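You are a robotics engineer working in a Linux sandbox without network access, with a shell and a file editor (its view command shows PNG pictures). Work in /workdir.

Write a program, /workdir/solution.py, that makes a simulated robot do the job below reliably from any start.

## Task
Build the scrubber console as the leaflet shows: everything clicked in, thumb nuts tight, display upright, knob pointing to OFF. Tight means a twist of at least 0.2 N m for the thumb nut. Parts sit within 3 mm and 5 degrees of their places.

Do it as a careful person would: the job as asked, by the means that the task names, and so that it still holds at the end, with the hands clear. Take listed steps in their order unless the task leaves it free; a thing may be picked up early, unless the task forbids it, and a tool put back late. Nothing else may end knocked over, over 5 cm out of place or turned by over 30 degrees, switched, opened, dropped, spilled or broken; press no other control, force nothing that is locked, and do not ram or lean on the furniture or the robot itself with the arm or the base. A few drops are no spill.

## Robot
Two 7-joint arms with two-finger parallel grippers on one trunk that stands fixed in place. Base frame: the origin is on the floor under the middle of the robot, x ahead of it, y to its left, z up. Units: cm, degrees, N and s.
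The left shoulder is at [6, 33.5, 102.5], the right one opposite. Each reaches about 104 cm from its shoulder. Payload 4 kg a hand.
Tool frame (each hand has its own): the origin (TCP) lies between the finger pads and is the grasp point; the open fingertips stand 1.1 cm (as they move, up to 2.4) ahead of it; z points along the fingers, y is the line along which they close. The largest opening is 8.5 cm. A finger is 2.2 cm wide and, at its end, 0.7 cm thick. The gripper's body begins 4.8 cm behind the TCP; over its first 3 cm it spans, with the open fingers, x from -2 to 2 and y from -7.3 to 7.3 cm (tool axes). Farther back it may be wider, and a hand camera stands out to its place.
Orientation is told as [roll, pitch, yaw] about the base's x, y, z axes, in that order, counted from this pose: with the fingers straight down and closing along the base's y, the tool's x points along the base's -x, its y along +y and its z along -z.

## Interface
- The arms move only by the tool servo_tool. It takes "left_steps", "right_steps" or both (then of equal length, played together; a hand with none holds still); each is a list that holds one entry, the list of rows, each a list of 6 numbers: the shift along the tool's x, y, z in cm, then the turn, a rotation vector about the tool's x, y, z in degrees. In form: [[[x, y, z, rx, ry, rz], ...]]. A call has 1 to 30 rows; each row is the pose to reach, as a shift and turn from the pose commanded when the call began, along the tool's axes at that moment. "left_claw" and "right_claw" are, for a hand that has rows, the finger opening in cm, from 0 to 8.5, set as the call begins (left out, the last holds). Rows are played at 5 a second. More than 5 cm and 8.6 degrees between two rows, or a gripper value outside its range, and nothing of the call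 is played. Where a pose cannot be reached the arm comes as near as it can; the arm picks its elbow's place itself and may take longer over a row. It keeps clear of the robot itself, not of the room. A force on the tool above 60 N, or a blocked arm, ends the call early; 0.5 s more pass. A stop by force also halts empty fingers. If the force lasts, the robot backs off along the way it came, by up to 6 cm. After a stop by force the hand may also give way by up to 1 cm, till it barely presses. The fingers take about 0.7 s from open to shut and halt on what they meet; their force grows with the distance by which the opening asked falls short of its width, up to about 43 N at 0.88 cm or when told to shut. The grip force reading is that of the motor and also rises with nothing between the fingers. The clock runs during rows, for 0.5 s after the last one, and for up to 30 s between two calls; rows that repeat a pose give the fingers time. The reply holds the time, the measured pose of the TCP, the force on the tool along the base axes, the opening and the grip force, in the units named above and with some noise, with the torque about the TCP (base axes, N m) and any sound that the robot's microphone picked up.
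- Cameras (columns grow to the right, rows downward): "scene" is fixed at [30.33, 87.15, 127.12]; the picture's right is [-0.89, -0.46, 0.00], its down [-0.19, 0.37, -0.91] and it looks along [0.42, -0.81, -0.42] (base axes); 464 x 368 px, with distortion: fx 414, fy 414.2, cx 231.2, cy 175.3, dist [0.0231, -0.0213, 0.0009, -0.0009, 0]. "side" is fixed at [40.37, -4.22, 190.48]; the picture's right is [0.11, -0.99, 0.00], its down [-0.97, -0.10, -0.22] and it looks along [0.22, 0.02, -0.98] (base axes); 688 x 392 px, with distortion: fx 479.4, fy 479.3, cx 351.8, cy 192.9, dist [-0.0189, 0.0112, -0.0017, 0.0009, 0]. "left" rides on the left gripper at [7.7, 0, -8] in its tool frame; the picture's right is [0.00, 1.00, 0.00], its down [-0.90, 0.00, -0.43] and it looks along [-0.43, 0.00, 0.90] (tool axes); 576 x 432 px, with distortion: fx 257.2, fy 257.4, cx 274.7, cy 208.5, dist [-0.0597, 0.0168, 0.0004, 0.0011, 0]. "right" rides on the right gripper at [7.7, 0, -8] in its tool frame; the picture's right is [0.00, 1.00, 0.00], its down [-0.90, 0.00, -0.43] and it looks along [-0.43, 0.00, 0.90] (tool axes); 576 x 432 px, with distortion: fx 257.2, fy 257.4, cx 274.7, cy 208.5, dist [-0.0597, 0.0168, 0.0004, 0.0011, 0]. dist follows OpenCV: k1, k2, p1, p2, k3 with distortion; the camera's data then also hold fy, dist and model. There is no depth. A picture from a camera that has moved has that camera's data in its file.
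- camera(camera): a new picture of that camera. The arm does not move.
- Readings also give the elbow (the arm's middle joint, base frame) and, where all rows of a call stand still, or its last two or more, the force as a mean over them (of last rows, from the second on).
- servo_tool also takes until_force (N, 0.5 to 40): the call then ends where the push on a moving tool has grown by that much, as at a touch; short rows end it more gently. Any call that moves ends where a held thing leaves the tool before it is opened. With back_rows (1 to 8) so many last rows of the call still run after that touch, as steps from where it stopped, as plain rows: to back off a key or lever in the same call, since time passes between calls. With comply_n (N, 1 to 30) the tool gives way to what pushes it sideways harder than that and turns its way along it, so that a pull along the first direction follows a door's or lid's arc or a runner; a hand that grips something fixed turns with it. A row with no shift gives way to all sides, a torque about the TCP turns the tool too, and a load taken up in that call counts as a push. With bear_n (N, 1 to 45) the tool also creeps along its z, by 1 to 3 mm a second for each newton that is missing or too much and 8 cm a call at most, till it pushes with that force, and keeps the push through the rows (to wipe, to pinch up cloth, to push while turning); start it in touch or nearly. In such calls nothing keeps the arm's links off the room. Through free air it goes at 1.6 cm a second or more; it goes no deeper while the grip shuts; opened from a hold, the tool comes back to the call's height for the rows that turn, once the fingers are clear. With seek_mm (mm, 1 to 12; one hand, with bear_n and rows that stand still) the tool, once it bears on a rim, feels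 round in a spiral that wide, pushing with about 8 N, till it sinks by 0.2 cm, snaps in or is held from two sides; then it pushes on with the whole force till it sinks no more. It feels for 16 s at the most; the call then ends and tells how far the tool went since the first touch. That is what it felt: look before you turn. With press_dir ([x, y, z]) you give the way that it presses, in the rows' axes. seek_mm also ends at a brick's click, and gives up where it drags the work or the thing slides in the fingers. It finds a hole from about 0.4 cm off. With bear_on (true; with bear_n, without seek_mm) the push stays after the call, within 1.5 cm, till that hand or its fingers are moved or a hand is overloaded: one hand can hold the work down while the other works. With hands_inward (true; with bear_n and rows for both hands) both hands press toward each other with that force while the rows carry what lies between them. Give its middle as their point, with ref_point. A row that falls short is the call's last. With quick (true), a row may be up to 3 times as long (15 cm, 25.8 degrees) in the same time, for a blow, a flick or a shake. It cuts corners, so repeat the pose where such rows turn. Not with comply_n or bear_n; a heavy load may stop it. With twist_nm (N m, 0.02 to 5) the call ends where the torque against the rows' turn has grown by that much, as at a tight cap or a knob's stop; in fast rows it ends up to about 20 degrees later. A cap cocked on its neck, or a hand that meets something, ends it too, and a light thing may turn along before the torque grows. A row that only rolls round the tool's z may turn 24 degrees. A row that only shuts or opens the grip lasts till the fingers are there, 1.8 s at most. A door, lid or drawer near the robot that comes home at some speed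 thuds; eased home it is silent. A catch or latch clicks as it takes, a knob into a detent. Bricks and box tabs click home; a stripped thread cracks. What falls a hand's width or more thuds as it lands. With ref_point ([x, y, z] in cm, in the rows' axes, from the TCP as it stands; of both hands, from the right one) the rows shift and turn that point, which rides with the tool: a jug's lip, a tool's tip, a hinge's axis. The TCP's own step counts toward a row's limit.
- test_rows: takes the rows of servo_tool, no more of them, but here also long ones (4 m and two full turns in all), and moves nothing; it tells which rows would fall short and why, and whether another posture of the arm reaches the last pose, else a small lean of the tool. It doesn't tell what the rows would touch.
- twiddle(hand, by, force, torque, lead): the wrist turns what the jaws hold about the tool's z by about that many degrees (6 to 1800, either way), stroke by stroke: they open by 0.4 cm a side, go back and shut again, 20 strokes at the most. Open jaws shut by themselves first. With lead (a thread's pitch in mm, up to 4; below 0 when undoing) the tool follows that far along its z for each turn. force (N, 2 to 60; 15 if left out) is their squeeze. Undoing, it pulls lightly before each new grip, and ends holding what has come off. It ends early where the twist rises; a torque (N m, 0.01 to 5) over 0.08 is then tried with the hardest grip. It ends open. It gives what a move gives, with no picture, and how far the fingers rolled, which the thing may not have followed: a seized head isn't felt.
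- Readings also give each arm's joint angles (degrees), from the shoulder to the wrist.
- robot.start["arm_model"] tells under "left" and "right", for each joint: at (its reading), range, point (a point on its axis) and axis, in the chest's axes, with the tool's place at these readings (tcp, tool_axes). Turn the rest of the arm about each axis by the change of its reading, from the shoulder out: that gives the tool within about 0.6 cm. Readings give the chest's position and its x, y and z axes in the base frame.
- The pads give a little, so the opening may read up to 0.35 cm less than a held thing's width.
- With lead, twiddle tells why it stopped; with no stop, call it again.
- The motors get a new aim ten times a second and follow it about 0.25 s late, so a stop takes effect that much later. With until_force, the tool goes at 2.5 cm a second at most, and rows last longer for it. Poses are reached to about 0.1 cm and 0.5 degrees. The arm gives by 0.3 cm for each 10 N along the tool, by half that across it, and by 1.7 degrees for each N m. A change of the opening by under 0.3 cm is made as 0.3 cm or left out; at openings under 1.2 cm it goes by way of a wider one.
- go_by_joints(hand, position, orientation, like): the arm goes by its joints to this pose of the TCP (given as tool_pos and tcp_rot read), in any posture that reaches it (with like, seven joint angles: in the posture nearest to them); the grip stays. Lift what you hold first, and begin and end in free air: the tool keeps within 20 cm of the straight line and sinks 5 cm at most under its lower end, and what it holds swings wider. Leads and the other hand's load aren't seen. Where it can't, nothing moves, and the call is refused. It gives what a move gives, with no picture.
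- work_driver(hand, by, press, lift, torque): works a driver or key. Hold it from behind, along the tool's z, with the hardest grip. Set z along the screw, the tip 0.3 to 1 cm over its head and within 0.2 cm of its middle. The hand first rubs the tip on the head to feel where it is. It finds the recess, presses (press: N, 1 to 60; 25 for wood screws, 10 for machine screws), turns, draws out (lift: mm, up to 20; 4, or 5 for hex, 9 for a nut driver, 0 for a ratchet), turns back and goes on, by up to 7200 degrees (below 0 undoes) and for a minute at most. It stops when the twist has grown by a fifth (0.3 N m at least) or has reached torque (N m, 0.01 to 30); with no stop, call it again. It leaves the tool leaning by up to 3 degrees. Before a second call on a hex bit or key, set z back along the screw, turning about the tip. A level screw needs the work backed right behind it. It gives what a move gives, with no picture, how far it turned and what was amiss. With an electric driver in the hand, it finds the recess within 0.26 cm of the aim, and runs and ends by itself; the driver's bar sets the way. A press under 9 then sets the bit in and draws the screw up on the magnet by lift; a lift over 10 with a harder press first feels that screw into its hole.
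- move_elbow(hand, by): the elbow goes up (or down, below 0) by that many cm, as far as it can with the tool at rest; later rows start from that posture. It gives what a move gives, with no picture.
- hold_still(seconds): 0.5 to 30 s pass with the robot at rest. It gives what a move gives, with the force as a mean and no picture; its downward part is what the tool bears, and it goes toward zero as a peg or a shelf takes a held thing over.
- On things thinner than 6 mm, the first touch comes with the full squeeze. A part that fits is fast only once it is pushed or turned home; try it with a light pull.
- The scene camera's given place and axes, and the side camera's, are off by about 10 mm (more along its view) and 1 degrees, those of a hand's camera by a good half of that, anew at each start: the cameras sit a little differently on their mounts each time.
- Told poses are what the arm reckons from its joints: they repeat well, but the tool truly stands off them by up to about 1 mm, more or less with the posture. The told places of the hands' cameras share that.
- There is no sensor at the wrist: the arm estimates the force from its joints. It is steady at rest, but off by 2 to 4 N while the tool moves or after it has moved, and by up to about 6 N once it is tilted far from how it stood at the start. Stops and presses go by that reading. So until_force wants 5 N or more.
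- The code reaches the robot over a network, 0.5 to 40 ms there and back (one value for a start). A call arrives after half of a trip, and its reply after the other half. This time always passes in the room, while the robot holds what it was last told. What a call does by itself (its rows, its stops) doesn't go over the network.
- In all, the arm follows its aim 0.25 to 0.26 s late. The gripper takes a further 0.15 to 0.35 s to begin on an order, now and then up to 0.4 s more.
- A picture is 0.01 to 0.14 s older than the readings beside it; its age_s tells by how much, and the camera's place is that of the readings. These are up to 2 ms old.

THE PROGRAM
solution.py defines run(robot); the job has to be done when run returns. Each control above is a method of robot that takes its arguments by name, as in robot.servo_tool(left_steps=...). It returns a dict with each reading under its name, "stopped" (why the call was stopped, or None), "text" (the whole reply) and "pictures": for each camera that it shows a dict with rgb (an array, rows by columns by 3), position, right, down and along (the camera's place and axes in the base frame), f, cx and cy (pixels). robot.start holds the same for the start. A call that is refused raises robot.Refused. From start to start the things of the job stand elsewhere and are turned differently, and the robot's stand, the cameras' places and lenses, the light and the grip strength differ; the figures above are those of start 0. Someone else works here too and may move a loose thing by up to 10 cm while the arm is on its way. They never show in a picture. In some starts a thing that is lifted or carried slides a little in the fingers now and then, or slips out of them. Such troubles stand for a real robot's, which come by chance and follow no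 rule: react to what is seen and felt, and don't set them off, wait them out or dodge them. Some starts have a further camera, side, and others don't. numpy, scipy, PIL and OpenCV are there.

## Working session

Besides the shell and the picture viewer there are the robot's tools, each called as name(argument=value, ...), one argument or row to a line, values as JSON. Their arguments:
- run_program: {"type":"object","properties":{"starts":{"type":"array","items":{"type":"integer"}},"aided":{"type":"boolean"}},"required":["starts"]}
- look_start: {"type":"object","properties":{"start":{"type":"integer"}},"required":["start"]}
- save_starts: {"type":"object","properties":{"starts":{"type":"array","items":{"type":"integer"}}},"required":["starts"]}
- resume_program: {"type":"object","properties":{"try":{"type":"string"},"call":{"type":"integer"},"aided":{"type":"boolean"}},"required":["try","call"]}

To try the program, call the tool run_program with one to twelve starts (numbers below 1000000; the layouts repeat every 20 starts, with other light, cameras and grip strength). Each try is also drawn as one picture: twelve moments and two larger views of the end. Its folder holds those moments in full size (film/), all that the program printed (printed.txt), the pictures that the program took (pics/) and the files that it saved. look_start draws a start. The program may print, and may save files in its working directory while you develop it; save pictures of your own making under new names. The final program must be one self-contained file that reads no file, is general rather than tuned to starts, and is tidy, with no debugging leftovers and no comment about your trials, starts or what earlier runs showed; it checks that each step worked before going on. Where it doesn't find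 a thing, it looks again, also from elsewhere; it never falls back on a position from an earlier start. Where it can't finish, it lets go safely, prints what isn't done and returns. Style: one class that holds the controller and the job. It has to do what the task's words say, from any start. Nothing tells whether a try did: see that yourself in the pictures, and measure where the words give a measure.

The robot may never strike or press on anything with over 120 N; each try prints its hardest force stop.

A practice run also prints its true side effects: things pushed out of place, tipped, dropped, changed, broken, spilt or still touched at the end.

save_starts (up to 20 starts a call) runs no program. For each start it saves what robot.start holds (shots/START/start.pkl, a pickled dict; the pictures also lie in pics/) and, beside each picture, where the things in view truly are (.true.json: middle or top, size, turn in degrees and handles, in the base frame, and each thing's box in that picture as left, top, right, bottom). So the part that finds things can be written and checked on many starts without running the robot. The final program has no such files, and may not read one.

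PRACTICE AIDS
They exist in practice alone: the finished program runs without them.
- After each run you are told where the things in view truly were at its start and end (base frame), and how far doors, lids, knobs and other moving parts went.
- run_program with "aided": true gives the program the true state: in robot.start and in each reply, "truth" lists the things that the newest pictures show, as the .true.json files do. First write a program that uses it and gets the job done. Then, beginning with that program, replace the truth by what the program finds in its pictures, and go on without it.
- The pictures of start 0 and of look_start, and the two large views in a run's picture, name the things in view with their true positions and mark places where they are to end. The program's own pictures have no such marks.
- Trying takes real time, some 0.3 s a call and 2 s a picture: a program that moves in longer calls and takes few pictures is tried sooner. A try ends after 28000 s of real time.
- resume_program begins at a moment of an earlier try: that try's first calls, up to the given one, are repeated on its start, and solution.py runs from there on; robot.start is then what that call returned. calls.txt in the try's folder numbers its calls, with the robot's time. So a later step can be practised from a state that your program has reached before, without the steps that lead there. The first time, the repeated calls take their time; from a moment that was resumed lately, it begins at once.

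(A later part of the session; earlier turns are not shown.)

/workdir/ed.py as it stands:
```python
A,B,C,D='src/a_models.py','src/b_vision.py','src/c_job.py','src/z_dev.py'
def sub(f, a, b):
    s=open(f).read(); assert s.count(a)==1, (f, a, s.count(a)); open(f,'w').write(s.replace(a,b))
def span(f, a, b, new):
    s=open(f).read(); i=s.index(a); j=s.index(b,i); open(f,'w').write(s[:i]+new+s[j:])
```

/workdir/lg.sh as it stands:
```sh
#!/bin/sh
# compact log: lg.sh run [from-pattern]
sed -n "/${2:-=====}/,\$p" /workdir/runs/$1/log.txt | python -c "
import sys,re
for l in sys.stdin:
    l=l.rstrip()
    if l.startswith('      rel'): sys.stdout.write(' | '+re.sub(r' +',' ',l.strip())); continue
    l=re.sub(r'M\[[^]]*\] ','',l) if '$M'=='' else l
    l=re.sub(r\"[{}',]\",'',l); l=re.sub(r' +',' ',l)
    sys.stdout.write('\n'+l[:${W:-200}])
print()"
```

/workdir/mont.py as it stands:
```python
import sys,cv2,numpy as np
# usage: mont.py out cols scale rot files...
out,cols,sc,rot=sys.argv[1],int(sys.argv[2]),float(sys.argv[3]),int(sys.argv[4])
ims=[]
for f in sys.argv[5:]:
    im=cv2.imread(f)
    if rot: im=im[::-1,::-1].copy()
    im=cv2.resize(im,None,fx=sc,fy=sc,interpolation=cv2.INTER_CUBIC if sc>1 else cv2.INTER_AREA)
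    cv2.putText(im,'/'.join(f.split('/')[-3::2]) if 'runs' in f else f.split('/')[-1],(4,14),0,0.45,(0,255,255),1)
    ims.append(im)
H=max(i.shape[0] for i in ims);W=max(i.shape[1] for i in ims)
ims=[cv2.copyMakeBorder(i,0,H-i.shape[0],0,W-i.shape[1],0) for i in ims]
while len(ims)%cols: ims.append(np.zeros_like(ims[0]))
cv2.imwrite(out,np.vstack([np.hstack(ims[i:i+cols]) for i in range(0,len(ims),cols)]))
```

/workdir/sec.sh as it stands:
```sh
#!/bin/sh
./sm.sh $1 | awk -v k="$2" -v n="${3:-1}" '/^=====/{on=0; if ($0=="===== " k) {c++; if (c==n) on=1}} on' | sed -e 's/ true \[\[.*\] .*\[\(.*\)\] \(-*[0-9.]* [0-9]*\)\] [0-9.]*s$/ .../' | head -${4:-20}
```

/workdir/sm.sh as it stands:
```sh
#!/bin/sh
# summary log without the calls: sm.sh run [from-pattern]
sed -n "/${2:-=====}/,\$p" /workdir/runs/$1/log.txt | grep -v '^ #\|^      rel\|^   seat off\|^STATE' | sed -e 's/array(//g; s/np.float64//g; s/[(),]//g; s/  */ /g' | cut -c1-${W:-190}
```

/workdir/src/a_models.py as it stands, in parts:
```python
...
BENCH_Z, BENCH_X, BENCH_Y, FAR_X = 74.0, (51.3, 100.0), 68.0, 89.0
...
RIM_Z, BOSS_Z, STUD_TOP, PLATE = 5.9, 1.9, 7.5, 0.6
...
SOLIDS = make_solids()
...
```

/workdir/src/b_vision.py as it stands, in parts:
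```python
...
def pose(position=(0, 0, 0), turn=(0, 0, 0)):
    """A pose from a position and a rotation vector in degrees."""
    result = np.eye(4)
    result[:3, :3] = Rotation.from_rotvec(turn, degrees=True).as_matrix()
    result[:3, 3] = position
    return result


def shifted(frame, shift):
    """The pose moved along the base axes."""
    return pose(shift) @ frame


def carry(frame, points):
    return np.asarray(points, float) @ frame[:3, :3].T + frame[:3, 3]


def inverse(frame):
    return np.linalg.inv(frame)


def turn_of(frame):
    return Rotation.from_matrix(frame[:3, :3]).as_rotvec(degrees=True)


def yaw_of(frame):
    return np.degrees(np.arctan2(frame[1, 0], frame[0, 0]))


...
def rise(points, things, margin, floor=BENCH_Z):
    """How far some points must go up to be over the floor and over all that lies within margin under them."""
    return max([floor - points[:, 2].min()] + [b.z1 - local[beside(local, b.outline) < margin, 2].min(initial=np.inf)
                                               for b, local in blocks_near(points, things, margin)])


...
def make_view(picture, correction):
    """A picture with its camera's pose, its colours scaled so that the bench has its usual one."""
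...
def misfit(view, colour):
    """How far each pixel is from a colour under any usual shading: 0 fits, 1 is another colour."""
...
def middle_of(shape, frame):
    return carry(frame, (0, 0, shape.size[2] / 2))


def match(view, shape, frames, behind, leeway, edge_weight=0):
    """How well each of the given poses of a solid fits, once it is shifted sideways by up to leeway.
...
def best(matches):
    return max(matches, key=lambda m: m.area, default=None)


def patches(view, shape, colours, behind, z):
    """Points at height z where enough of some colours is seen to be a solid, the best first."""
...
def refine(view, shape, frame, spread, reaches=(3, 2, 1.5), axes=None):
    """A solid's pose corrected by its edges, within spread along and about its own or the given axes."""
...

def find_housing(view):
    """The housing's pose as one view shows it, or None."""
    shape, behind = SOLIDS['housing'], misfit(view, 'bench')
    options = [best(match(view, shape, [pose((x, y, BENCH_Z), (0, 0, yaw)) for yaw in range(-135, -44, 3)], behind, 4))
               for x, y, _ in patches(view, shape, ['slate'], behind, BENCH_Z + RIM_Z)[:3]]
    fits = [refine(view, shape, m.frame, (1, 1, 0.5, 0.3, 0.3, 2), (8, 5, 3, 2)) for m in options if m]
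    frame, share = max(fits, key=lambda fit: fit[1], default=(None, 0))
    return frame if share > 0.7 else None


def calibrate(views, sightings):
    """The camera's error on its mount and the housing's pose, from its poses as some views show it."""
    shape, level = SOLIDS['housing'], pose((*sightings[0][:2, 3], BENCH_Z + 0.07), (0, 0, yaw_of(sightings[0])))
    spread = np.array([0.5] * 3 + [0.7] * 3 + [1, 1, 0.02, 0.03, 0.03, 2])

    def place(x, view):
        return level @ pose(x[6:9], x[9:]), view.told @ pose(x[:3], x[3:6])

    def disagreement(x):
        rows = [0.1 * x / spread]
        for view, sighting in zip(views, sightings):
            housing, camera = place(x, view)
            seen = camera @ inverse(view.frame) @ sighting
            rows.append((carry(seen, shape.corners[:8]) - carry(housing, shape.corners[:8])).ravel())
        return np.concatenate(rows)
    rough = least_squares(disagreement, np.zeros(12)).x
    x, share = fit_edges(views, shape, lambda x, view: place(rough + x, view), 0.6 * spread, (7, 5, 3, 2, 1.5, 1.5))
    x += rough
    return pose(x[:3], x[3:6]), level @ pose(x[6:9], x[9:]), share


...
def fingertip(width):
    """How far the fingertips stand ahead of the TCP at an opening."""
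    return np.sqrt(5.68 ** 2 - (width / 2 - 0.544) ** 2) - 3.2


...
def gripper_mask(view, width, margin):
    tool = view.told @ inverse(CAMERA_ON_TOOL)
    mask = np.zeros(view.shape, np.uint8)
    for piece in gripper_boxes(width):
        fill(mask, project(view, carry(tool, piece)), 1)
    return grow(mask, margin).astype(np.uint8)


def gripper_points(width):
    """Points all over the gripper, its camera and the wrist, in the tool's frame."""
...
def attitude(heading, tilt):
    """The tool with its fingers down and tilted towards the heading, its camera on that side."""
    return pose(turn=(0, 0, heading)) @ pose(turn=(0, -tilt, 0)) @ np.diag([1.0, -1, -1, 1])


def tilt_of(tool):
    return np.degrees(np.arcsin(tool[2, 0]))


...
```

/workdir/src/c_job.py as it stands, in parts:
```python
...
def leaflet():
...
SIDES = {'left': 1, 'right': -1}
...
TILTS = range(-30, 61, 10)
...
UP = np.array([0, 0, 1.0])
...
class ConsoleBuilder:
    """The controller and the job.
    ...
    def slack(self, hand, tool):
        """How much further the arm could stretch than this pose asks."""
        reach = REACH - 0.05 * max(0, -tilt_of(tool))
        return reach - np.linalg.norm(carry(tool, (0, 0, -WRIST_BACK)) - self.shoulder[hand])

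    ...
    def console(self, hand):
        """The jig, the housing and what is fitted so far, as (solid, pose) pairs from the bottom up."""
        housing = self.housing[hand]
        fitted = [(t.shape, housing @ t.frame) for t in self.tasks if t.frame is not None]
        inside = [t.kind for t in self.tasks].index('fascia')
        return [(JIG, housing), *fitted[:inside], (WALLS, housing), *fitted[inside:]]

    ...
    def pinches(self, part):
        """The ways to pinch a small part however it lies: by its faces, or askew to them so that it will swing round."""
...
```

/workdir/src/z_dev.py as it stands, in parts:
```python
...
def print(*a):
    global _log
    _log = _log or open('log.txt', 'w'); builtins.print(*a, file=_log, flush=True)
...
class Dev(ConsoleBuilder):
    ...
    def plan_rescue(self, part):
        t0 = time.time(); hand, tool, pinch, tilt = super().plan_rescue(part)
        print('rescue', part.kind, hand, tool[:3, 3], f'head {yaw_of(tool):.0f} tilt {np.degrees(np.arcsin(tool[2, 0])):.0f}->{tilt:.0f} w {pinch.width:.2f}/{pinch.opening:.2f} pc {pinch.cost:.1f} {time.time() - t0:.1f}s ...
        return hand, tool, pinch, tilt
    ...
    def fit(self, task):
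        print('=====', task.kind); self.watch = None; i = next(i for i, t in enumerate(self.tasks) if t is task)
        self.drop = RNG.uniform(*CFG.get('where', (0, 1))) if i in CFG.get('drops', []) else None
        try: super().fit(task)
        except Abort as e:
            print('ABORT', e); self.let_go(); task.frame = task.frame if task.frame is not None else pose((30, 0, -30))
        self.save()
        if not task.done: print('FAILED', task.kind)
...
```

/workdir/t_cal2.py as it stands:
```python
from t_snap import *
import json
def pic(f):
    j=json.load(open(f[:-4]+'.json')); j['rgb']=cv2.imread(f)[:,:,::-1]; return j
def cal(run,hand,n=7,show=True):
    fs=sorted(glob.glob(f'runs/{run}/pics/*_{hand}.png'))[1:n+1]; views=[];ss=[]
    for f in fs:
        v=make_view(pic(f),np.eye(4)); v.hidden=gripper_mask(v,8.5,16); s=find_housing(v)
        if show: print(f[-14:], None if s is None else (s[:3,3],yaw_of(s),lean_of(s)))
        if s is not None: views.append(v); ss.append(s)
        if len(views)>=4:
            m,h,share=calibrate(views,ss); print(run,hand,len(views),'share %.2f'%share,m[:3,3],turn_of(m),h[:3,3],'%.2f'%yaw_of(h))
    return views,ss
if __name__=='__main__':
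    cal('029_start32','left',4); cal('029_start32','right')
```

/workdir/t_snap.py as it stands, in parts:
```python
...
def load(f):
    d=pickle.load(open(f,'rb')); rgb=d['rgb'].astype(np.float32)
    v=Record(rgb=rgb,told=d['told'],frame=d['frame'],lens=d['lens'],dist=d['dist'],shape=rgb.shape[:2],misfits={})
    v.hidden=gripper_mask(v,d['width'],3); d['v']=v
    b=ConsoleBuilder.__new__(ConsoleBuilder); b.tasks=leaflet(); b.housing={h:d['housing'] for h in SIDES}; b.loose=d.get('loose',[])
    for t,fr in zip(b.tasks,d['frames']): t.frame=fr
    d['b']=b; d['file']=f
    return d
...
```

View /workdir/v/m.png

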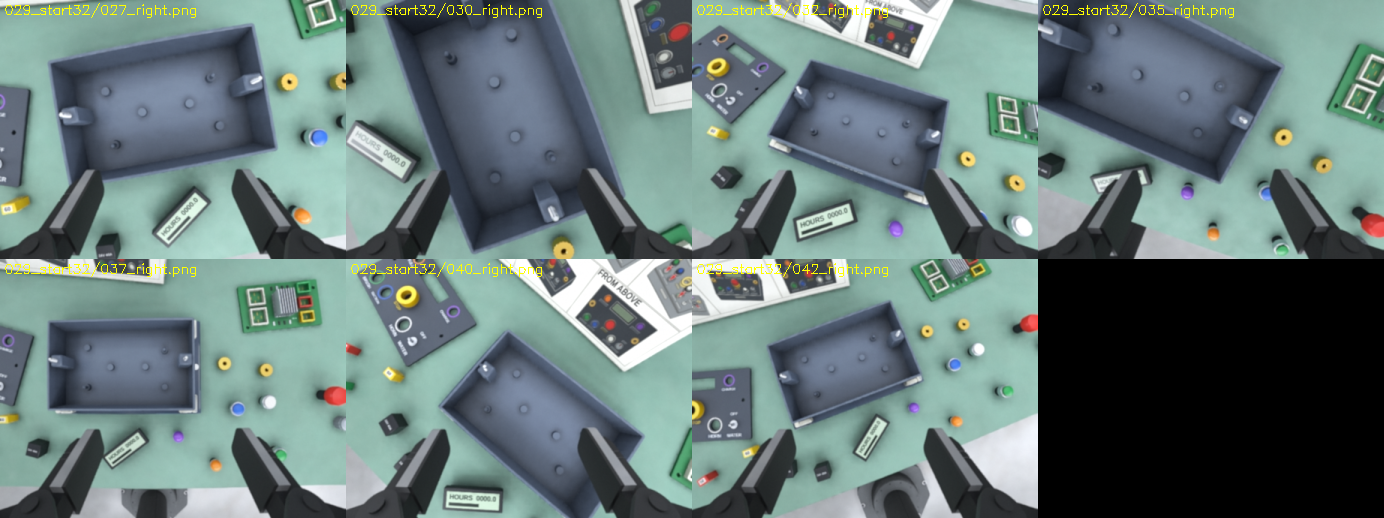

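```bash
cd /workdir; python - <<'E'
from ed import *
span(B,"def find_housing(view)","def calibrate(",'''def find_housing(view):
    """The housing's pose as one view shows it, or None. It may seem too near or too far to a camera that sits amiss."""
    shape, behind = SOLIDS['housing'], misfit(view, 'bench')
    options = [best(match(view, shape, [pose((x, y, z), (0, 0, yaw)) for yaw in range(-135, -44, 3)], behind, 4))
               for x, y, _ in patches(view, shape, ['slate'], behind, BENCH_Z + RIM_Z)[:2]
               for z in BENCH_Z + np.array([0, -1.3, 1.3])]
    fits = [refine(view, shape, m.frame, (1, 1, 1, 0.5, 0.5, 2), (10, 7, 5, 3, 2)) for m in options if m]
    frame, share = max(fits, key=lambda fit: fit[1], default=(None, 0))
    return frame if share > 0.7 else None


''')
sub(B,"spread = np.array([0.5] * 3 + [0.7] * 3 + [1, 1, 0.02, 0.03, 0.03, 2])","spread = np.array([0.5, 0.5, 1.0] + [0.7] * 3 + [1, 1, 0.02, 0.03, 0.03, 2])")
E
cat > t_cal3.py <<'E'
from t_cal2 import *
rng=np.random.default_rng(int(sys.argv[1]))
runs=sorted(r[5:] for r in glob.glob('runs/029_*'))[int(sys.argv[1])::2]
for run in runs:
  for hand in SIDES:
    fs=sorted(glob.glob(f'runs/{run}/pics/*_{hand}.png'))[1:5]; base=None; out=[]
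    for k in range(2):
        # extra error so that the total mount error is large
        want=np.eye(4) if k==0 else pose(rng.choice([-1,1],3)*(1.0,1.0,2.0),rng.choice([-1,1],3)*1.3)
        if k and base is None: break
        extra=np.eye(4) if k==0 else base@inverse(want)
        views=[];ss=[]; t0=time.time()
        for f in fs:
            v=make_view(pic(f),np.eye(4)); v.hidden=gripper_mask(v,8.5,16); v.told=v.told@extra; v.frame=v.told.copy(); s=find_housing(v)
            if s is not None: views.append(v); ss.append(s)
        if len(views)<3: out.append(f'n={len(views)} FAIL'); continue
        m,h,share=calibrate(views,ss); m=extra@m
        if k==0: base=m; out.append(f'n={len(views)} share {share:.2f} {m[:3,3]} {turn_of(m)} {h[:3,3]} {time.time()-t0:.0f}s')
        else: d=inverse(base)@m; out.append(f'| n={len(views)} share {share:.2f} d {np.linalg.norm(d[:3,3]):.2f} {np.linalg.norm(turn_of(d)):.2f}')
    print(run[4:],hand[0],*out,flush=True)
E
(timeout 570 python t_cal3.py 0 > /tmp/r1.txt &  timeout 570 python t_cal3.py 1 > /tmp/r2.txt; wait); cat /tmp/r1.txt /tmp/r2.txt
```

```text
start20 l n=4 share 0.91 [-0.04 -0.62 -0.47] [ 0.08 -0.54 -0.42] [76.   -0.03 74.07] 3s | n=4 share 0.91 d 0.01 0.03
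start20 r n=4 share 0.94 [ 0.17  0.72 -0.12] [ 1.13  0.11 -0.06] [75.99 -0.05 74.06] 3s | n=3 share 0.96 d 0.11 0.36
start22 l n=4 share 0.93 [-0.56 -0.25  0.83] [-0.11  0.25  0.5 ] [75.96  0.04 74.06] 3s | n=4 share 0.93 d 0.02 0.05
start22 r n=4 share 0.94 [-0.05  0.25 -0.18] [-0.08 -0.35  0.41] [76.06 -0.18 74.07] 3s | n=4 share 0.94 d 0.01 0.03
start24 l n=4 share 0.95 [-0.01  0.58 -0.29] [-0.01 -0.01  0.05] [76.01 -0.01 74.07] 3s | n=4 share 0.95 d 0.02 0.06
start24 r n=4 share 0.93 [-0.79 -0.34 -0.42] [ 0.28  0.18 -0.07] [75.97 -0.01 74.06] 3s n=2 FAIL
start27 l n=4 share 0.94 [-0.16 -0.25  0.04] [-0.02 -0.   -0.38] [76.01  0.01 74.07] 3s | n=4 share 0.94 d 0.01 0.02
start27 r n=4 share 0.96 [ 0.24 -0.05 -1.18] [ 0.18  0.43 -0.58] [76.05 -0.05 74.07] 3s | n=4 share 0.96 d 0.02 0.06
start29 l n=4 share 0.92 [-0.23  0.2   0.41] [0.11 0.2  0.28] [76.07  0.01 74.07] 3s | n=4 share 0.92 d 0.01 0.06
start29 r n=4 share 0.88 [ 0.54 -0.21  0.54] [-0.34  0.43  0.08] [76.05 -0.03 74.08] 3s n=2 FAIL
start31 l n=4 share 0.95 [-0.01  0.3   0.4 ] [0.67 0.18 0.03] [75.92 -0.02 74.06] 3s | n=4 share 0.94 d 0.02 0.04
start31 r n=4 share 0.94 [0.43 0.4  0.33] [-0.35 -0.32  0.6 ] [75.87  0.07 74.06] 3s | n=4 share 0.94 d 0.01 0.03
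start21 l n=4 share 0.93 [ 0.33 -0.34 -0.46] [-0.08  0.52  0.28] [76.01 -0.05 74.07] 3s | n=4 share 0.93 d 0.02 0.05
start21 r n=4 share 0.91 [ 0.32  0.27 -0.03] [-0.3  -0.17  0.86] [76.11 -0.08 74.09] 3s | n=4 share 0.91 d 0.02 0.06
start23 l n=4 share 0.95 [-0.09 -0.08 -1.22] [ 0.2   0.02 -0.42] [75.79 -0.08 74.05] 3s | n=4 share 0.94 d 0.03 0.06
start23 r n=4 share 0.92 [0.03 0.04 0.3 ] [-0.36  0.68 -0.07] [76.04 -0.02 74.06] 3s | n=4 share 0.92 d 0.03 0.08
start25 l n=4 share 0.93 [-0.04 -0.71  0.11] [-0.49  0.15  0.52] [76.08  0.06 74.07] 3s n=2 FAIL
start25 r n=4 share 0.96 [ 0.18  0.71 -0.74] [-0.1  -0.35  0.2 ] [75.99  0.01 74.07] 3s | n=4 share 0.95 d 0.01 0.05
start28 l n=4 share 0.93 [ 0.14 -0.06  0.26] [-0.31  0.27  0.5 ] [76.01  0.1  74.06] 3s | n=4 share 0.92 d 0.01 0.04
start28 r n=4 share 0.95 [0.45 0.15 0.37] [-0.61 -0.46 -0.85] [76.07  0.01 74.07] 3s | n=4 share 0.95 d 0.01 0.02
start30 l n=4 share 0.94 [-0.12  0.4  -0.12] [ 0.53  0.11 -0.01] [75.89 -0.05 74.05] 3s | n=4 share 0.95 d 0.02 0.05
start30 r n=4 share 0.93 [ 0.59  0.19 -0.03] [-0.35  0.13 -0.66] [75.95  0.01 74.07] 3s | n=4 share 0.93 d 0.02 0.03
start32 l n=4 share 0.95 [ 0.33 -0.43  0.12] [-0.04 -0.29  0.39] [75.99 -0.02 74.06] 3s | n=4 share 0.95 d 0.01 0.04
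start32 r n=4 share 0.94 [-0.13 -0.53  1.65] [-0.11 -0.02  0.29] [76.   -0.05 74.08] 3s | n=3 share 0.93 d 0.13 0.36
```

```bash
cd /workdir; cat > t_cal4.py <<'E'
from t_cal2 import *
def fh(view,zs,spread,reaches):
    shape, behind = SOLIDS['housing'], misfit(view, 'bench')
    options = [best(match(view, shape, [pose((x, y, z), (0, 0, yaw)) for yaw in range(-135, -44, 3)], behind, 4))
               for x, y, _ in patches(view, shape, ['slate'], behind, BENCH_Z + RIM_Z)[:2] for z in BENCH_Z + np.array(zs)]
    fits = [refine(view, shape, m.frame, spread, reaches) for m in options if m]
    return max(f[1] for f in fits)
rng=np.random.default_rng(0)
for run,hand,base in (('029_start24','right',pose((-.79,-.34,-.42))),('029_start29','right',pose((.54,-.21,.54))),('029_start25','left',pose((-.04,-.71,.11)))):
  for z in (-2,2):
    extra=base@inverse(pose((*rng.choice([-1,1],2),z),rng.choice([-1,1],3)*1.3)); vs=[]
    for f in sorted(glob.glob(f'runs/{run}/pics/*_{hand}.png'))[1:5]:
        v=make_view(pic(f),np.eye(4)); v.hidden=gripper_mask(v,8.5,16); v.told=v.told@extra; v.frame=v.told.copy(); vs.append(v)
    print(run,z,*[np.array([fh(v,*a) for v in vs]) for a in (([0,-1.3,1.3],(1,1,1,.5,.5,2),(10,7,5,3,2)),([0,-1.2,1.2,-2.4,2.4],(1,1,1,.5,.5,2),(10,7,5,3,2)),([0,-1.2,1.2,-2.4,2.4],(1,1,1,1,1,2),(10,7,5,3,2)))],flush=True)
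E
timeout 570 python t_cal4.py
```

```text
029_start24 -2 [0.96 0.18 0.88 0.2 ] [0.96 0.93 0.89 0.95] [0.97 0.93 0.89 0.94]
029_start24 2 [0.97 0.93 0.89 0.92] [0.98 0.95 0.89 0.94] [0.98 0.94 0.9  0.94]
029_start29 -2 [0.96 0.27 0.23 0.88] [0.96 0.93 0.87 0.89] [0.96 0.94 0.88 0.89]
029_start29 2 [0.96 0.94 0.87 0.88] [0.96 0.94 0.87 0.88] [0.97 0.95 0.89 0.89]
029_start25 -2 [0.95 0.16 0.9  0.92] [0.95 0.93 0.9  0.94] [0.96 0.92 0.91 0.94]
029_start25 2 [0.96 0.92 0.92 0.91] [0.96 0.91 0.93 0.9 ] [0.96 0.93 0.93 0.91]
```

```bash
cd /workdir; for s in 27 28 29 30 31; do echo "-- $s"; awk '/^===== nut/{on=1; printf "\nnut: "} /^===== purple/{on=0} on' runs/029_start$s/log.txt | python -c "
import sys,re
out=[]
for l in sys.stdin:
    if 'nut:' in l or l.startswith('The'): out.append('\n'+l.strip()[:50]); continue
    m=re.match(r' #\d+ \S+ . (\d+)r (\{.*?\}) -> .*M\[(.*?)\] w(\S+) ?(.*)',l)
    if m and int(m.group(1))>8 and 'claw' not in m.group(2) and abs(float(m.group(4))-2.62)<0.12: out.append(('T' if 'twist' in m.group(2) else 'f')+m.group(3).split(', ')[2]+('!' if m.group(5) else ''))
print(' '.join(out))
"; done; grep -m2 "twist_nm.*\['" runs/029_start29/log.txt | cut -c1-300
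```

```text
-- 27

nut: ===== nut f-0.38 f-0.07! T-0.11 T-0.02! T-0.08 T-0.08 T-0.05 T-0.1 T-0.21 T-0.09 T0.03 T0.01 T-0.21 T-0.15 T-0.09 T-0.04 T0.0 T-0.02 T-0.27! T-0.09! f-0.06 f0.03 
nut: ===== nut f-0.19 f-0.16! T0.07 T-0.05 T0.06 T-0.01 T0.09 T-0.1 T-0.08 T0.04 T-0.08 T-0.11 T-0.01 T-0.02 T0.04 T0.02 T0.07 T-0.11 T0.23 T-0.04! T-0.08! f0.1 f0.2
-- 28

nut: ===== nut f-0.14 f-0.04! T0.05 T0.03 T0.05 T0.1 T0.13 T0.1! T0.21! T0.05! T0.01! T0.12! T0.08 T-0.02 T0.09! T0.16! T0.14 T0.07 T-0.04! T0.08 T0.19! T-0.02! f0.18 f0.37 
nut: ===== nut f0.07 f-0.02! T0.08 T0.05! T0.12 T0.05 T-0.02! T0.06 T-0.02! T-0.16! T-0.06! T0.1! T-0.04! T-0.08! T-0.15! T0.03 T-0.09! T-0.07! T0.03! T0.0! T0.22! T0.0 T-0.13! T0.0! f-0.01 f-0.02
-- 29

nut: ===== nut f0.16 f0.08! T-0.09 T-0.13 T0.01! T0.13! T-0.05! T0.19 T0.04! T0.0 T0.18 T0.18! T-0.01! T0.17! T0.14! T0.05 T0.09! T0.01! f0.08 f0.09 
nut: ===== nut f-0.17 f0.19! T0.08 T0.09 T0.1 T0.08 T0.11 T0.07 T0.05 T-0.01 T0.21 T0.1 T0.05 T0.02 T0.1 T0.04 T-0.02 T0.16 T-0.17! T-0.16! f0.21 f0.22
-- 30

nut: ===== nut f0.1 f0.24! T0.12 T0.16 T0.24 T0.07 T0.15 T0.21 T0.1 T0.02 T0.05! T0.26! T0.14 T0.11 T0.15 T0.1 T0.08 T0.05 T0.33 T-0.11! T0.1! f0.32 f0.18 
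nut: ===== nut f0.1 f-0.05! T-0.07 T-0.21 T-0.15 T-0.11 T-0.04 T-0.2 T-0.11 T-0.17 T-0.02 T0.06 T-0.11 T-0.11 T-0.04 T-0.14 T0.0 T-0.23 T0.04! T0.14 T0.0! T0.13! f0.04 f-0.11
-- 31

nut: ===== nut f-0.03 f0.01! T-0.18! T0.22! T-0.23! T-0.24! T0.2! T-0.21! T-0.2! T0.06! T-0.17! T-0.04! T0.02! T0.05 T-0.18! T0.12 T-0.22! T0.0! T-0.14! T0.12! T-0.21! T-0.11! T-0.07! f0.05 f0.27 
nut: ===== nut 
The nut: the fingers did not get hold of it. f0.0 f0.35! T0.15 T0.11 T0.17 T0.22 T0.01 T0.14 T0.2 T0.04 T0.21 T0.0 T0.21 T0.03 T0.11! T0.18 T0.18 T0.16 T0.1! T0.02! f0.32 f0.27
 #275 521.6 l 18r {'twist_nm': 0.22} -> [76.71, 11.36, 84.2] F[1.6, 0.4, -0.8] M[0.14, 0.11, 0.01] w2.69 ['stopped in row 14 : the torque grew by the amount asked']
 #278 530.3 l 18r {'twist_nm': 0.22} -> [76.7, 11.36, 84.21] F[0.4, -0.8, -1.0] M[-0.08, -0.08, 0.13] w2.69 ['stopped in row 13 : the torque grew by the amount asked']
```

```bash
cd /workdir; python - <<'E'
from ed import *
sub(B,"np.array([0, -1.3, 1.3])]","np.arange(-2.4, 2.5, 1.2)]")
sub(B,"(1, 1, 1, 0.5, 0.5, 2), (10, 7, 5, 3, 2))","(1, 1, 1, 1, 1, 2), (10, 7, 5, 3, 2))")
E
cat > t_tw.py <<'E'
import sys,re,glob
for f in sorted(glob.glob(sys.argv[1])):
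    out=[]; tot=0
    for l in open(f):
        if l.startswith('===== nut'): out.append('\n'+f[9:16]); tot=0
        m=re.match(r' #\d+ \S+ . (\d+)r (\{.*?\}) -> .*M\[(.*?)\] w(\S+) ?(.*)',l)
        if m and 'twist' in m.group(2):
            n=int(m.group(1)); r=re.search(r'row (\d+)',m.group(5)); k=int(r.group(1)) if r else n
            tot+=(k-1)*7.7; out.append(f'{k}!({tot:.0f})' if r else f'{n}')
    print(' '.join(out),end='')
E
python t_tw.py 'runs/029_start[23][78901]/log.txt'; grep -n "twist\|crack" runs/029_start27/log.txt | sed -n '17,19p' | cut -c1-250; grep -il crack runs/029*/log.txt
```

```text
start21 
start21
start27 18 8!(185) 18 18 18 18 18 18 18 18 18 18 18 18 18 18 18!(2148) 3!(2164) 
start27 18 18 18 18 18 18 18 18 18 18 18 18 18 18 18 18 18 3!(2241) 3!(2256)
start28 18 18 18 18 18 14!(755) 16!(870) 13!(962) 10!(1032) 8!(1086) 18 18 6!(1386) 11!(1463) 18 18 4!(1748) 18 10!(1948) 4!(1971) 
start28 18 5!(162) 18 18 14!(524) 18 8!(708) 6!(747) 5!(778) 15!(885) 8!(939) 11!(1016) 11!(1093) 18 10!(1294) 14!(1394) 10!(1463) 14!(1563) 18!(1694) 18 9!(1886) 12!(1971)
start29 18 18 14!(362) 13!(454) 8!(508) 18 18!(770) 18 18 16!(1147) 15!(1255) 16!(1371) 16!(1486) 18 11!(1694) 15!(1802) 
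start29 18 18 18 18 18 18 18 18 18 18 18 18 18 18 18 18 5!(2125) 4!(2148)
start30 18 18 18 18 18 18 18 18 14!(1147) 12!(1232) 18 18 18 18 18 18 18 3!(2164) 4!(2187) 
start30 18 18 18 18 18 18 18 18 18 18 18 18 18 18 18 18 6!(2133) 18 3!(2279) 4!(2302)
start31 4!(23) 18!(154) 6!(192) 4!(216) 18!(346) 5!(377) 6!(416) 16!(531) 8!(585) 17!(708) 12!(793) 18 9!(986) 18 13!(1209) 16!(1324) 13!(1417) 14!(1517) 8!(1571) 17!(1694) 9!(1756) 
start31 18 18 18 18 18 18 18 18 18 18 18 18 9!(1632) 18 18 18 13!(2118) 4!(2141)364: #268 563.5 l 18r {'twist_nm': 0.22} -> [76.66, 11.74, 83.7] F[2.0, -1.9, -1.0] M[0.27, 0.0, -0.27] w2.68 ['stopped in row 18 : the torque grew by the amount asked']
367: #271 570.7 l 18r {'twist_nm': 0.22} -> [76.65, 11.23, 83.69] F[-1.2, -1.8, -0.1] M[0.12, -0.04, -0.09] w2.68 ['stopped in row 3 : the torque grew by the amount asked']
408: #302 632.7 r 18r {'twist_nm': 0.22} -> [76.68, -11.19, 84.28] F[0.5, -0.1, 1.3] M[-0.21, -0.36, 0.07] w2.68 
```

```bash
cd /workdir; grep -c snap runs/029_start28/log.txt; W=150 ./sec.sh 029_start28 "green fuse" 1 6;  W=150 ./sec.sh 029_start20 "relay" 1 22; W=150 ./sec.sh 029_start24 "purple lens" 1 22; ./lg.sh 029_start22 "===== display" | head -12 | cut -c1-260
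```

```text
13
===== green fuse
plan green fuse standing [59.81 32.75 74. ] yaw -48.0 lean 0.0 left head 42 tilt 28 room 1.00 0.3s
close green fuse [59.83 32.7 74. ] yaw -55.6 lean 0.0 true [[59.9 32.6 75.2] -56.0 0]
sight green fuse mid [59.76 32.74 75.25] yaw -55.6 lean 0.1 moved [-0.06 0.04 -0. ] share 0.50 true [[59.9 32.7 75.3] -56.0 0] 
sight green fuse mid [79.2 -4.83 79.95] yaw -89.8 lean 0.3 moved [ 0.03 -0. -0. ] share 0.80 true [[79.2 -4.9 80.0] -90.0 0] 
sight green fuse mid [78.93 -4.83 78.86] yaw -89.8 lean 0.3 moved [-0.01 0.01 -0. ] share 0.83 true [[79.0 -5.0 78.9] -90.0 0] 
===== relay
plan relay standing [58.1 11.68 74. ] yaw -108.0 lean 0.0 left head -18 tilt 16 room 1.00 0.8s
close relay [58.24 11.86 74. ] yaw -109.8 lean 0.0 true [[58.2 11.8 75.3] -110.0 0]
sight relay mid [58.21 11.87 75.29] yaw -109.8 lean 0.1 moved [-0.03 0.01 -0. ] share 0.42 true [[58.2 11.8 75.3] -110.0 0] 
DROPPED relay from [58.24 11.86 74. ] at [72.12 7.33 81.17]
The relay: dropped on purpose.
suspects relay [[72.27 10.43 77.76]] ...
study relay [72.27 10.43 77.76] -> 'fallen' [72.23 10.59 76.66] 'yaw -110 lean 90' fit [0.44] true [[72.1 10.6 76.6] 157.0 90]
suspects relay [] ...
suspects relay [[71.85 10.52 77.76]] ...
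suspects relay [] ...
suspects relay [] ...
suspects relay [] ...
suspects relay [] ...
suspects relay [] ...
suspects relay [[72.11 10.03 77.76]] ...
suspects relay [] ...
suspects relay [] ...
suspects relay [] ...
suspects relay [[72.19 10.09 77.76]] ...
suspects relay [] ...
suspects relay [] ...
===== purple lens
plan purple lens standing [56.48 -4.52 74. ] yaw -90.1 lean 0.0 right head 30 tilt 20 room 1.00 1.8s
close purple lens [56.46 -4.39 74. ] yaw -90.1 lean 0.0 true [[56.5 -4.4 75.3] -89.0 0]
sight purple lens mid [56.41 -4.46 75.32] yaw -90.1 lean 0.0 moved [-0.05 -0.07 -0. ] share 0.80 true [[56.5 -4.4 75.4] -89.0 0] 
DROPPED purple lens from [56.46 -4.39 74. ] at [64.73 -5.58 81.78]
The purple lens: dropped on purpose.
suspects purple lens [[85.2 2.01 75.2 ]] ...
study purple lens [85.2 2.01 75.2 ] -> 'fallen' [85.2 2.01 75.8 ] 'yaw 0 lean 180' fit [-0.37] true [[55.0 -15.5 75.3] -117.0 0]
suspects purple lens [[80.4 -0.73 81.79] [71.81 4.22 81.79]] ...
study purple lens [80.4 -0.73 81.79] -> 'fallen' [82.12 -2.37 75.46] 'yaw 10 lean 125' fit [0.63] true [[55.0 -15.5 75.3] -117.0 0]
ABORT it is out of reach
FAILED purple lens

===== display
plan display standing [60.53 1.5 74. ] yaw -66.0 lean 0.0 left head -66 tilt 36 room 1.00 0.1s
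 #386 712.8 l 11r claw: 8.5 -> [60.25 1.99 83.2] F[-1.0 -0.5 -1.3] w8.53
close display [60.33 1.66 74. ] yaw -68.1 lean 0.0 true [([60.3 1.6 75.0] -68.0 0)]
 #388 715.3 l 4r claw: 4.4 -> [60.12 2.14 79.59] F[0.8 -1.1 -1.0] w4.44
 #389 717.0 l 6r until_force: 8 -> [60.14 2.14 77.72] F[-1.5 0.1 -2.5] w4.44
 #390 718.6 l 1r claw: 0.0 -> [60.14 2.14 77.75] F[-1.4 0.2 -1.8] w3.4
sight display mid [60.33 1.68 75. ] yaw -68.0 lean 0.1 moved [-0. 0.02 0. ] share 0.90 true [([60.4 1.6 75.0] -68.0 0)]
 #392 723.4 l 22r -> [77.62 1.96 86.41] F[-0.8 0.0 -3.3] w3.4 [left hand out of reach approached as far as the arm can: row 19 (row 19: joint 4 at its end (1 is at the shoulder); short by 1.8 cm and 0
The display: the left hand was stopped on its way: out of reach.
 #393 728.0 l 19r -> [60.2 2.15 78.74] F[-1.6 1.2 -1.6] w3.4Traceback (most recent call last):
  File "<string>", line 8, in <module>
    sys.stdout.write('\n'+l[:200])
    ~~~~~~~~~~~~~~~~^^^^^^^^^^^^^^
BrokenPipeError: [Errno 32] Broken pipe
```

```bash
cd /workdir; W=150 ./sec.sh 029_start20 "relay" 1 400 | grep -v "^suspects" | sed -n '7,16p'; python mont.py v/m.png 3 0.8 0 $(ls runs/029_start20/pics/*.png | sed -n '30,32p')
```

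```text
study relay [72.27 10.43 77.76] -> 'fallen' [72.23 10.59 76.66] 'yaw -110 lean 90' fit [0.44] true [[72.1 10.6 76.6] 157.0 90]
plan relay standing [62.43 19.62 74. ] yaw -168.0 lean 0.0 left head -78 tilt 16 room 1.00 0.8s
close relay [62.41 19.38 74. ] yaw -73.3 lean 0.0 true [[62.4 19.4 75.3] -74.0 0]
study relay [72.16 10.18 77.76] -> 'fallen' [72.22 10.63 76.66] 'yaw -20 lean 90' fit [0.43] true [[72.1 10.6 76.6] 157.0 90]
plan relay standing [62.38 19.59 74. ] yaw -180.0 lean 0.0 left head -90 tilt 16 room 1.00 0.4s
close relay [62.41 19.36 74. ] yaw -73.6 lean 0.0 true [[62.4 19.4 75.3] -74.0 0]
study relay [72.18 10.48 77.76] -> 'fallen' [72.23 10.55 76.66] 'yaw 160 lean 90' fit [0.42] true [[72.1 10.6 76.6] 157.0 90]
plan relay standing [62.42 19.49 74. ] yaw -168.0 lean 0.0 left head -78 tilt 16 room 1.00 0.5s
close relay [62.44 19.36 74. ] yaw -73.6 lean 0.0 true [[62.4 19.4 75.3] -74.0 0]
study relay [72.16 10.23 77.76] -> 'fallen' [72.21 10.62 76.66] 'yaw 160 lean 90' fit [0.44] true [[72.1 10.6 76.6] 157.0 90]
```

View /workdir/v/m.png

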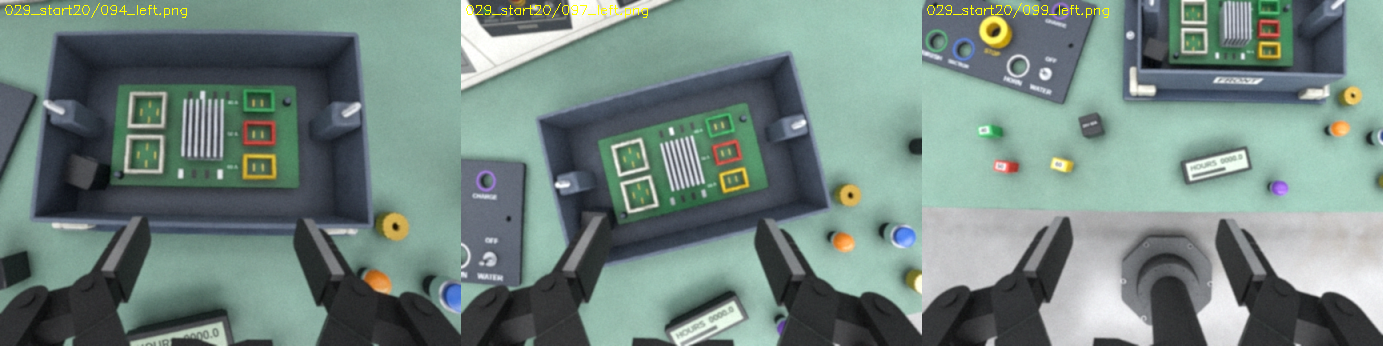

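```bash
cd /workdir; grep -h "left the tool" runs/02[3-9]_*/log.txt | cut -c1-175; python - <<'E'
import re,glob,numpy as np
bad=0;n=0;sb=0
for f in sorted(glob.glob('runs/02[369]_*/log.txt')):
    for l in open(f):
        m=re.match(r"(close) relay \[.*?\] yaw (\S+) lean \S+ true (\[.*\])",l)
        if m and eval(m.group(3)):
            t=eval(m.group(3))[0]; e=(float(m.group(2))-t[1]+90)%180-90; n+=1
            if abs(e)>4: print(f[5:16],l.strip()[:110])
print(n)
E
cat > t_one.py <<'E'
from t_snap import *
st=pickle.load(open('runs/020_start1/state_380.pkl','rb'))
d=load(sorted(glob.glob('runs/029_start20/snap_*.pkl'))[12]); b=d['b']; b.shoulder=st['shoulder']; b.busy='left'; b.tried=[]; b.loose=[]
sh=SOLIDS['relay']
for yaw in (-20,-110):
    F=pose((72.2,10.6,76.66),(0,0,yaw))@pose(turn=(90,0,0))@pose((0,0,-1.3))
    try:
        hand,tool,pinch,tilt=b.plan_rescue(Record(kind='relay',frame=F)); x,_,z=carry(inverse(tool),pinch.middle)
        print(hand,tool[:3,3],yaw_of(tool),tilt_of(tool),tilt,min(fingertip(pinch.width)-z,1.1-abs(x)),pinch)
    except Setback as e: print(e)
E
python t_one.py
```

```text
 #167 266.5 l 16r {'until_force': 6} -> [76.03, 0.03, 84.59] F[0.3, -1.9, 0.7] M[0.18, 0.04, 0.01] w2.11 ['stopped in row 4 : the held thing left the tool']
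 #162 260.0 l 14r {} -> [77.56, 5.19, 87.93] F[-0.4, 4.0, -2.6] M[-0.4, -0.09, -0.01] w0.0 ['stopped in row 10 : the held thing left the tool']
 #199 317.6 r 10r {} -> [74.05, -18.13, 87.63] F[-0.8, 1.0, -0.7] M[-0.32, -0.17, 0.03] w0.0 ['heard: thud', 'stopped in row 6 : the held thing left the tool']
 #41 79.3 r 14r {} -> [82.09, -26.82, 88.16] F[0.2, -1.6, -0.9] M[0.18, 0.0, -0.01] w0.0 ['stopped in row 4 : the held thing left the tool']
 #334 585.8 l 30r {} -> [61.36, 43.4, 80.95] F[1.9, 0.0, -0.5] M[-0.28, 0.36, -0.17] w0.0 ['stopped in row 8 : the held thing left the tool']
 #812 1529.2 l 22r {} -> [69.53, 56.19, 80.76] F[2.0, -1.3, -1.7] M[0.16, 0.4, -0.07] w0.0 ['stopped in row 8 : the held thing left the tool']
 #847 1596.2 l 30r {} -> [69.89, 53.06, 80.91] F[0.4, 1.0, 1.5] M[-0.38, 0.05, -0.25] w0.0 ['stopped in row 6 : the held thing left the tool']
 #920 1722.1 l 19r {} -> [79.11, 21.29, 84.26] F[2.4, -0.1, -1.0] M[-0.23, 0.37, -0.29] w0.0 ['stopped in row 6 : the held thing left the tool']
 #330 614.5 r 15r {} -> [76.38, -14.04, 85.84] F[0.9, -1.3, 0.9] M[0.1, 0.2, 0.04] w0.0 ['stopped in row 11 : the held thing left the tool']
 #45 94.2 r 25r {} -> [75.57, -0.07, 82.2] F[-1.4, 2.5, 1.0] M[-0.28, -0.11, -0.24] w0.0 ['stopped in row 25 : the held thing left the tool']
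 #82 150.8 l 20r {} -> [64.57, 15.8, 83.57] F[1.9, -0.5, -2.0] M[0.12, 0.07, -0.06] w0.0 ['stopped in row 9 : the held thing left the tool']
 #500 1065.0 r 29r {} -> [70.1, -12.92, 85.02] F[1.3, 2.1, -0.5] M[-0.3, 0.14, -0.07] w0.0 ['stopped in row 24 : the held thing left the tool']
86
it is out of reach
it is out of reach
```

```bash
cd /workdir; cat > t_gap.py <<'E'
from t_snap import *
st=pickle.load(open('runs/020_start1/state_380.pkl','rb'))
b=ConsoleBuilder.__new__(ConsoleBuilder); b.tasks=leaflet(); b.housing=st['housing']; b.loose=[]; b.shoulder=st['shoulder']; b.busy='left'; b.tried=[]
H=b.housing['left']; b.tasks[0].frame=b.tasks[0].seat; con=b.console('left'); rng=np.random.default_rng(0)
def bestbite(part,spare,rolls):
    out=-9,None
    for hand,p in product(SIDES,b.pinches(part)):
        pts=gripper_points(p.opening-1.4+spare); tip=fingertip(p.width)
        for tilt,off,roll in product(TILTS[:8],(-.7,0,.7),rolls):
            tool=shifted(attitude(p.heading,tilt)@pose(turn=(roll,0,0)),p.middle)@pose((off,0,.7-tip))
            if b.slack(hand,tool)<0: continue
            tool=shifted(tool,UP*max(0,rise(carry(tool,pts),con,.15)+.3)); x,_,z=carry(inverse(tool),p.middle); bite=min(tip-z,1.1-abs(x))
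            if bite>out[0]: out=bite,(hand[0],round(p.heading),tilt,roll)
    return out
n=0
while n<14:
    kind=['relay','red fuse'][n%2]; sh=SOLIDS[kind]
    side=-1 if kind=='relay' or rng.random()<.5 else 1
    p=carry(H,(side*rng.uniform(0,12),rng.uniform(-7,2),0))
    F=pose(p,(0,0,rng.uniform(0,360)))@pose(turn=(rng.choice([0,90]),0,0))@pose((0,0,-sh.size[2]/2),(0,0,rng.choice([0,90])))
    F=shifted(F,UP*rise(carry(F,sh.hull),con,0.02))
    if carry(F,sh.hull)[:,2].min()>75.4: continue
    n+=1; part=Record(kind=kind,frame=F); depth=np.ptp(carry(F,sh.corners)[:,2])
    print(kind,carry(inverse(H),middle_of(sh,F))[:2],'need %.2f'%(-.25*depth),*['%.2f %s |'%bestbite(part,*a) for a in ((1.4,[0]),(.7,[0]),(.7,[-12,0,12]))],flush=True)
E
timeout 500 python t_gap.py
```

```text
relay [-10.76  -1.75] need -0.65 -0.02 ('l', -6, 0, 0) | -2.14 ('r', 64, 40, 0) | -2.14 ('r', 64, 40, 0) |
red fuse [-11.21  -3.04] need -0.55 -2.56 ('l', -82, 40, 0) | -1.74 ('r', 78, 40, 0) | -0.91 ('l', -82, 0, 12) |
relay [-8.03 -6.94] need -0.70 0.26 ('l', -64, 10, 0) | 0.12 ('l', -64, 20, 0) | 0.58 ('l', -64, 10, 12) |
red fuse [-9.87 -5.44] need -0.55 -2.08 ('l', 37, 40, 0) | -1.77 ('l', 17, 40, 0) | -0.72 ('l', -3, 10, 12) |
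relay [-11.85  -3.26] need -0.65 0.06 ('l', -24, 10, 0) | 0.06 ('l', -4, 30, 0) | 0.49 ('l', -4, 20, -12) |
red fuse [-11.29  -3.83] need -0.62 -0.83 ('l', 85, -10, 0) | -0.67 ('l', 85, -10, 0) | -0.67 ('l', 85, -10, 0) |
relay [-10.4   -2.33] need -0.70 0.06 ('l', 68, 0, 0) | -0.05 ('l', 68, 0, 0) | -0.05 ('l', 68, 0, 0) |
red fuse [-10.18  -1.6 ] need -0.62 -0.28 ('l', 53, 0, 0) | -0.33 ('l', 53, 0, 0) | -0.33 ('l', 53, 0, 0) |
relay [-3.72 -6.97] need -0.70 0.12 ('l', 56, 0, 0) | -0.00 ('l', 56, 0, 0) | 0.40 ('l', 56, 0, -12) |
red fuse [10.87 -3.26] need -0.55 -1.58 ('l', -82, 40, 0) | -1.31 ('r', -82, 10, 0) | -0.91 ('r', -82, 0, 12) |
relay [-11.17  -3.2 ] need -0.65 0.05 ('l', 0, 0, 0) | -0.08 ('l', 0, 0, 0) | 0.42 ('l', 0, 0, -12) |
red fuse [ 6.86 -6.3 ] need -0.62 -0.22 ('r', 12, 0, 0) | -0.28 ('r', 12, 0, 0) | -0.28 ('r', 12, 0, 0) |
relay [-11.23  -2.98] need -0.65 0.05 ('l', -9, 0, 0) | -0.08 ('l', -9, 0, 0) | 0.42 ('l', -9, 0, -12) |
red fuse [ 8.53 -6.93] need -0.55 -0.26 ('r', 87, 20, 0) | -0.38 ('r', 87, 30, 0) | 0.05 ('r', 87, 20, -12) |
```

```bash
cd /workdir; python - <<'E'
s=open('t_gap.py').read(); s=s[:s.index('n=0\n')]
exec(s)
sh=SOLIDS['relay']
for yaw in (-20,-110):
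    F=pose((72.2,10.6,76.66),(0,0,yaw))@pose(turn=(90,0,0))@pose((0,0,-1.3)); part=Record(kind='relay',frame=F)
    print(*['%.2f %s |'%bestbite(part,*a) for a in ((1.4,[0]),(.7,[0]),(1.4,[-12,0,12]),(.7,[-12,0,12]))],flush=True)
    print([round(p.heading) for p in b.pinches(part)])
E
```

```text
-0.90 ('l', 70, -10, 0) | -0.43 ('l', 70, -10, 0) | -0.90 ('l', 70, -10, 0) | -0.43 ('l', 70, -10, 0) |
[70, -20, 50, -40, 90, -90, 0, 30, -60]
-0.67 ('l', -110, 10, 0) | -0.35 ('l', -110, 0, 0) | -0.67 ('l', -110, 10, 0) | -0.35 ('l', -110, 0, 0) |
[-20, -110, 70, -40, 50, 0, -90, 90, -60, 30]
```

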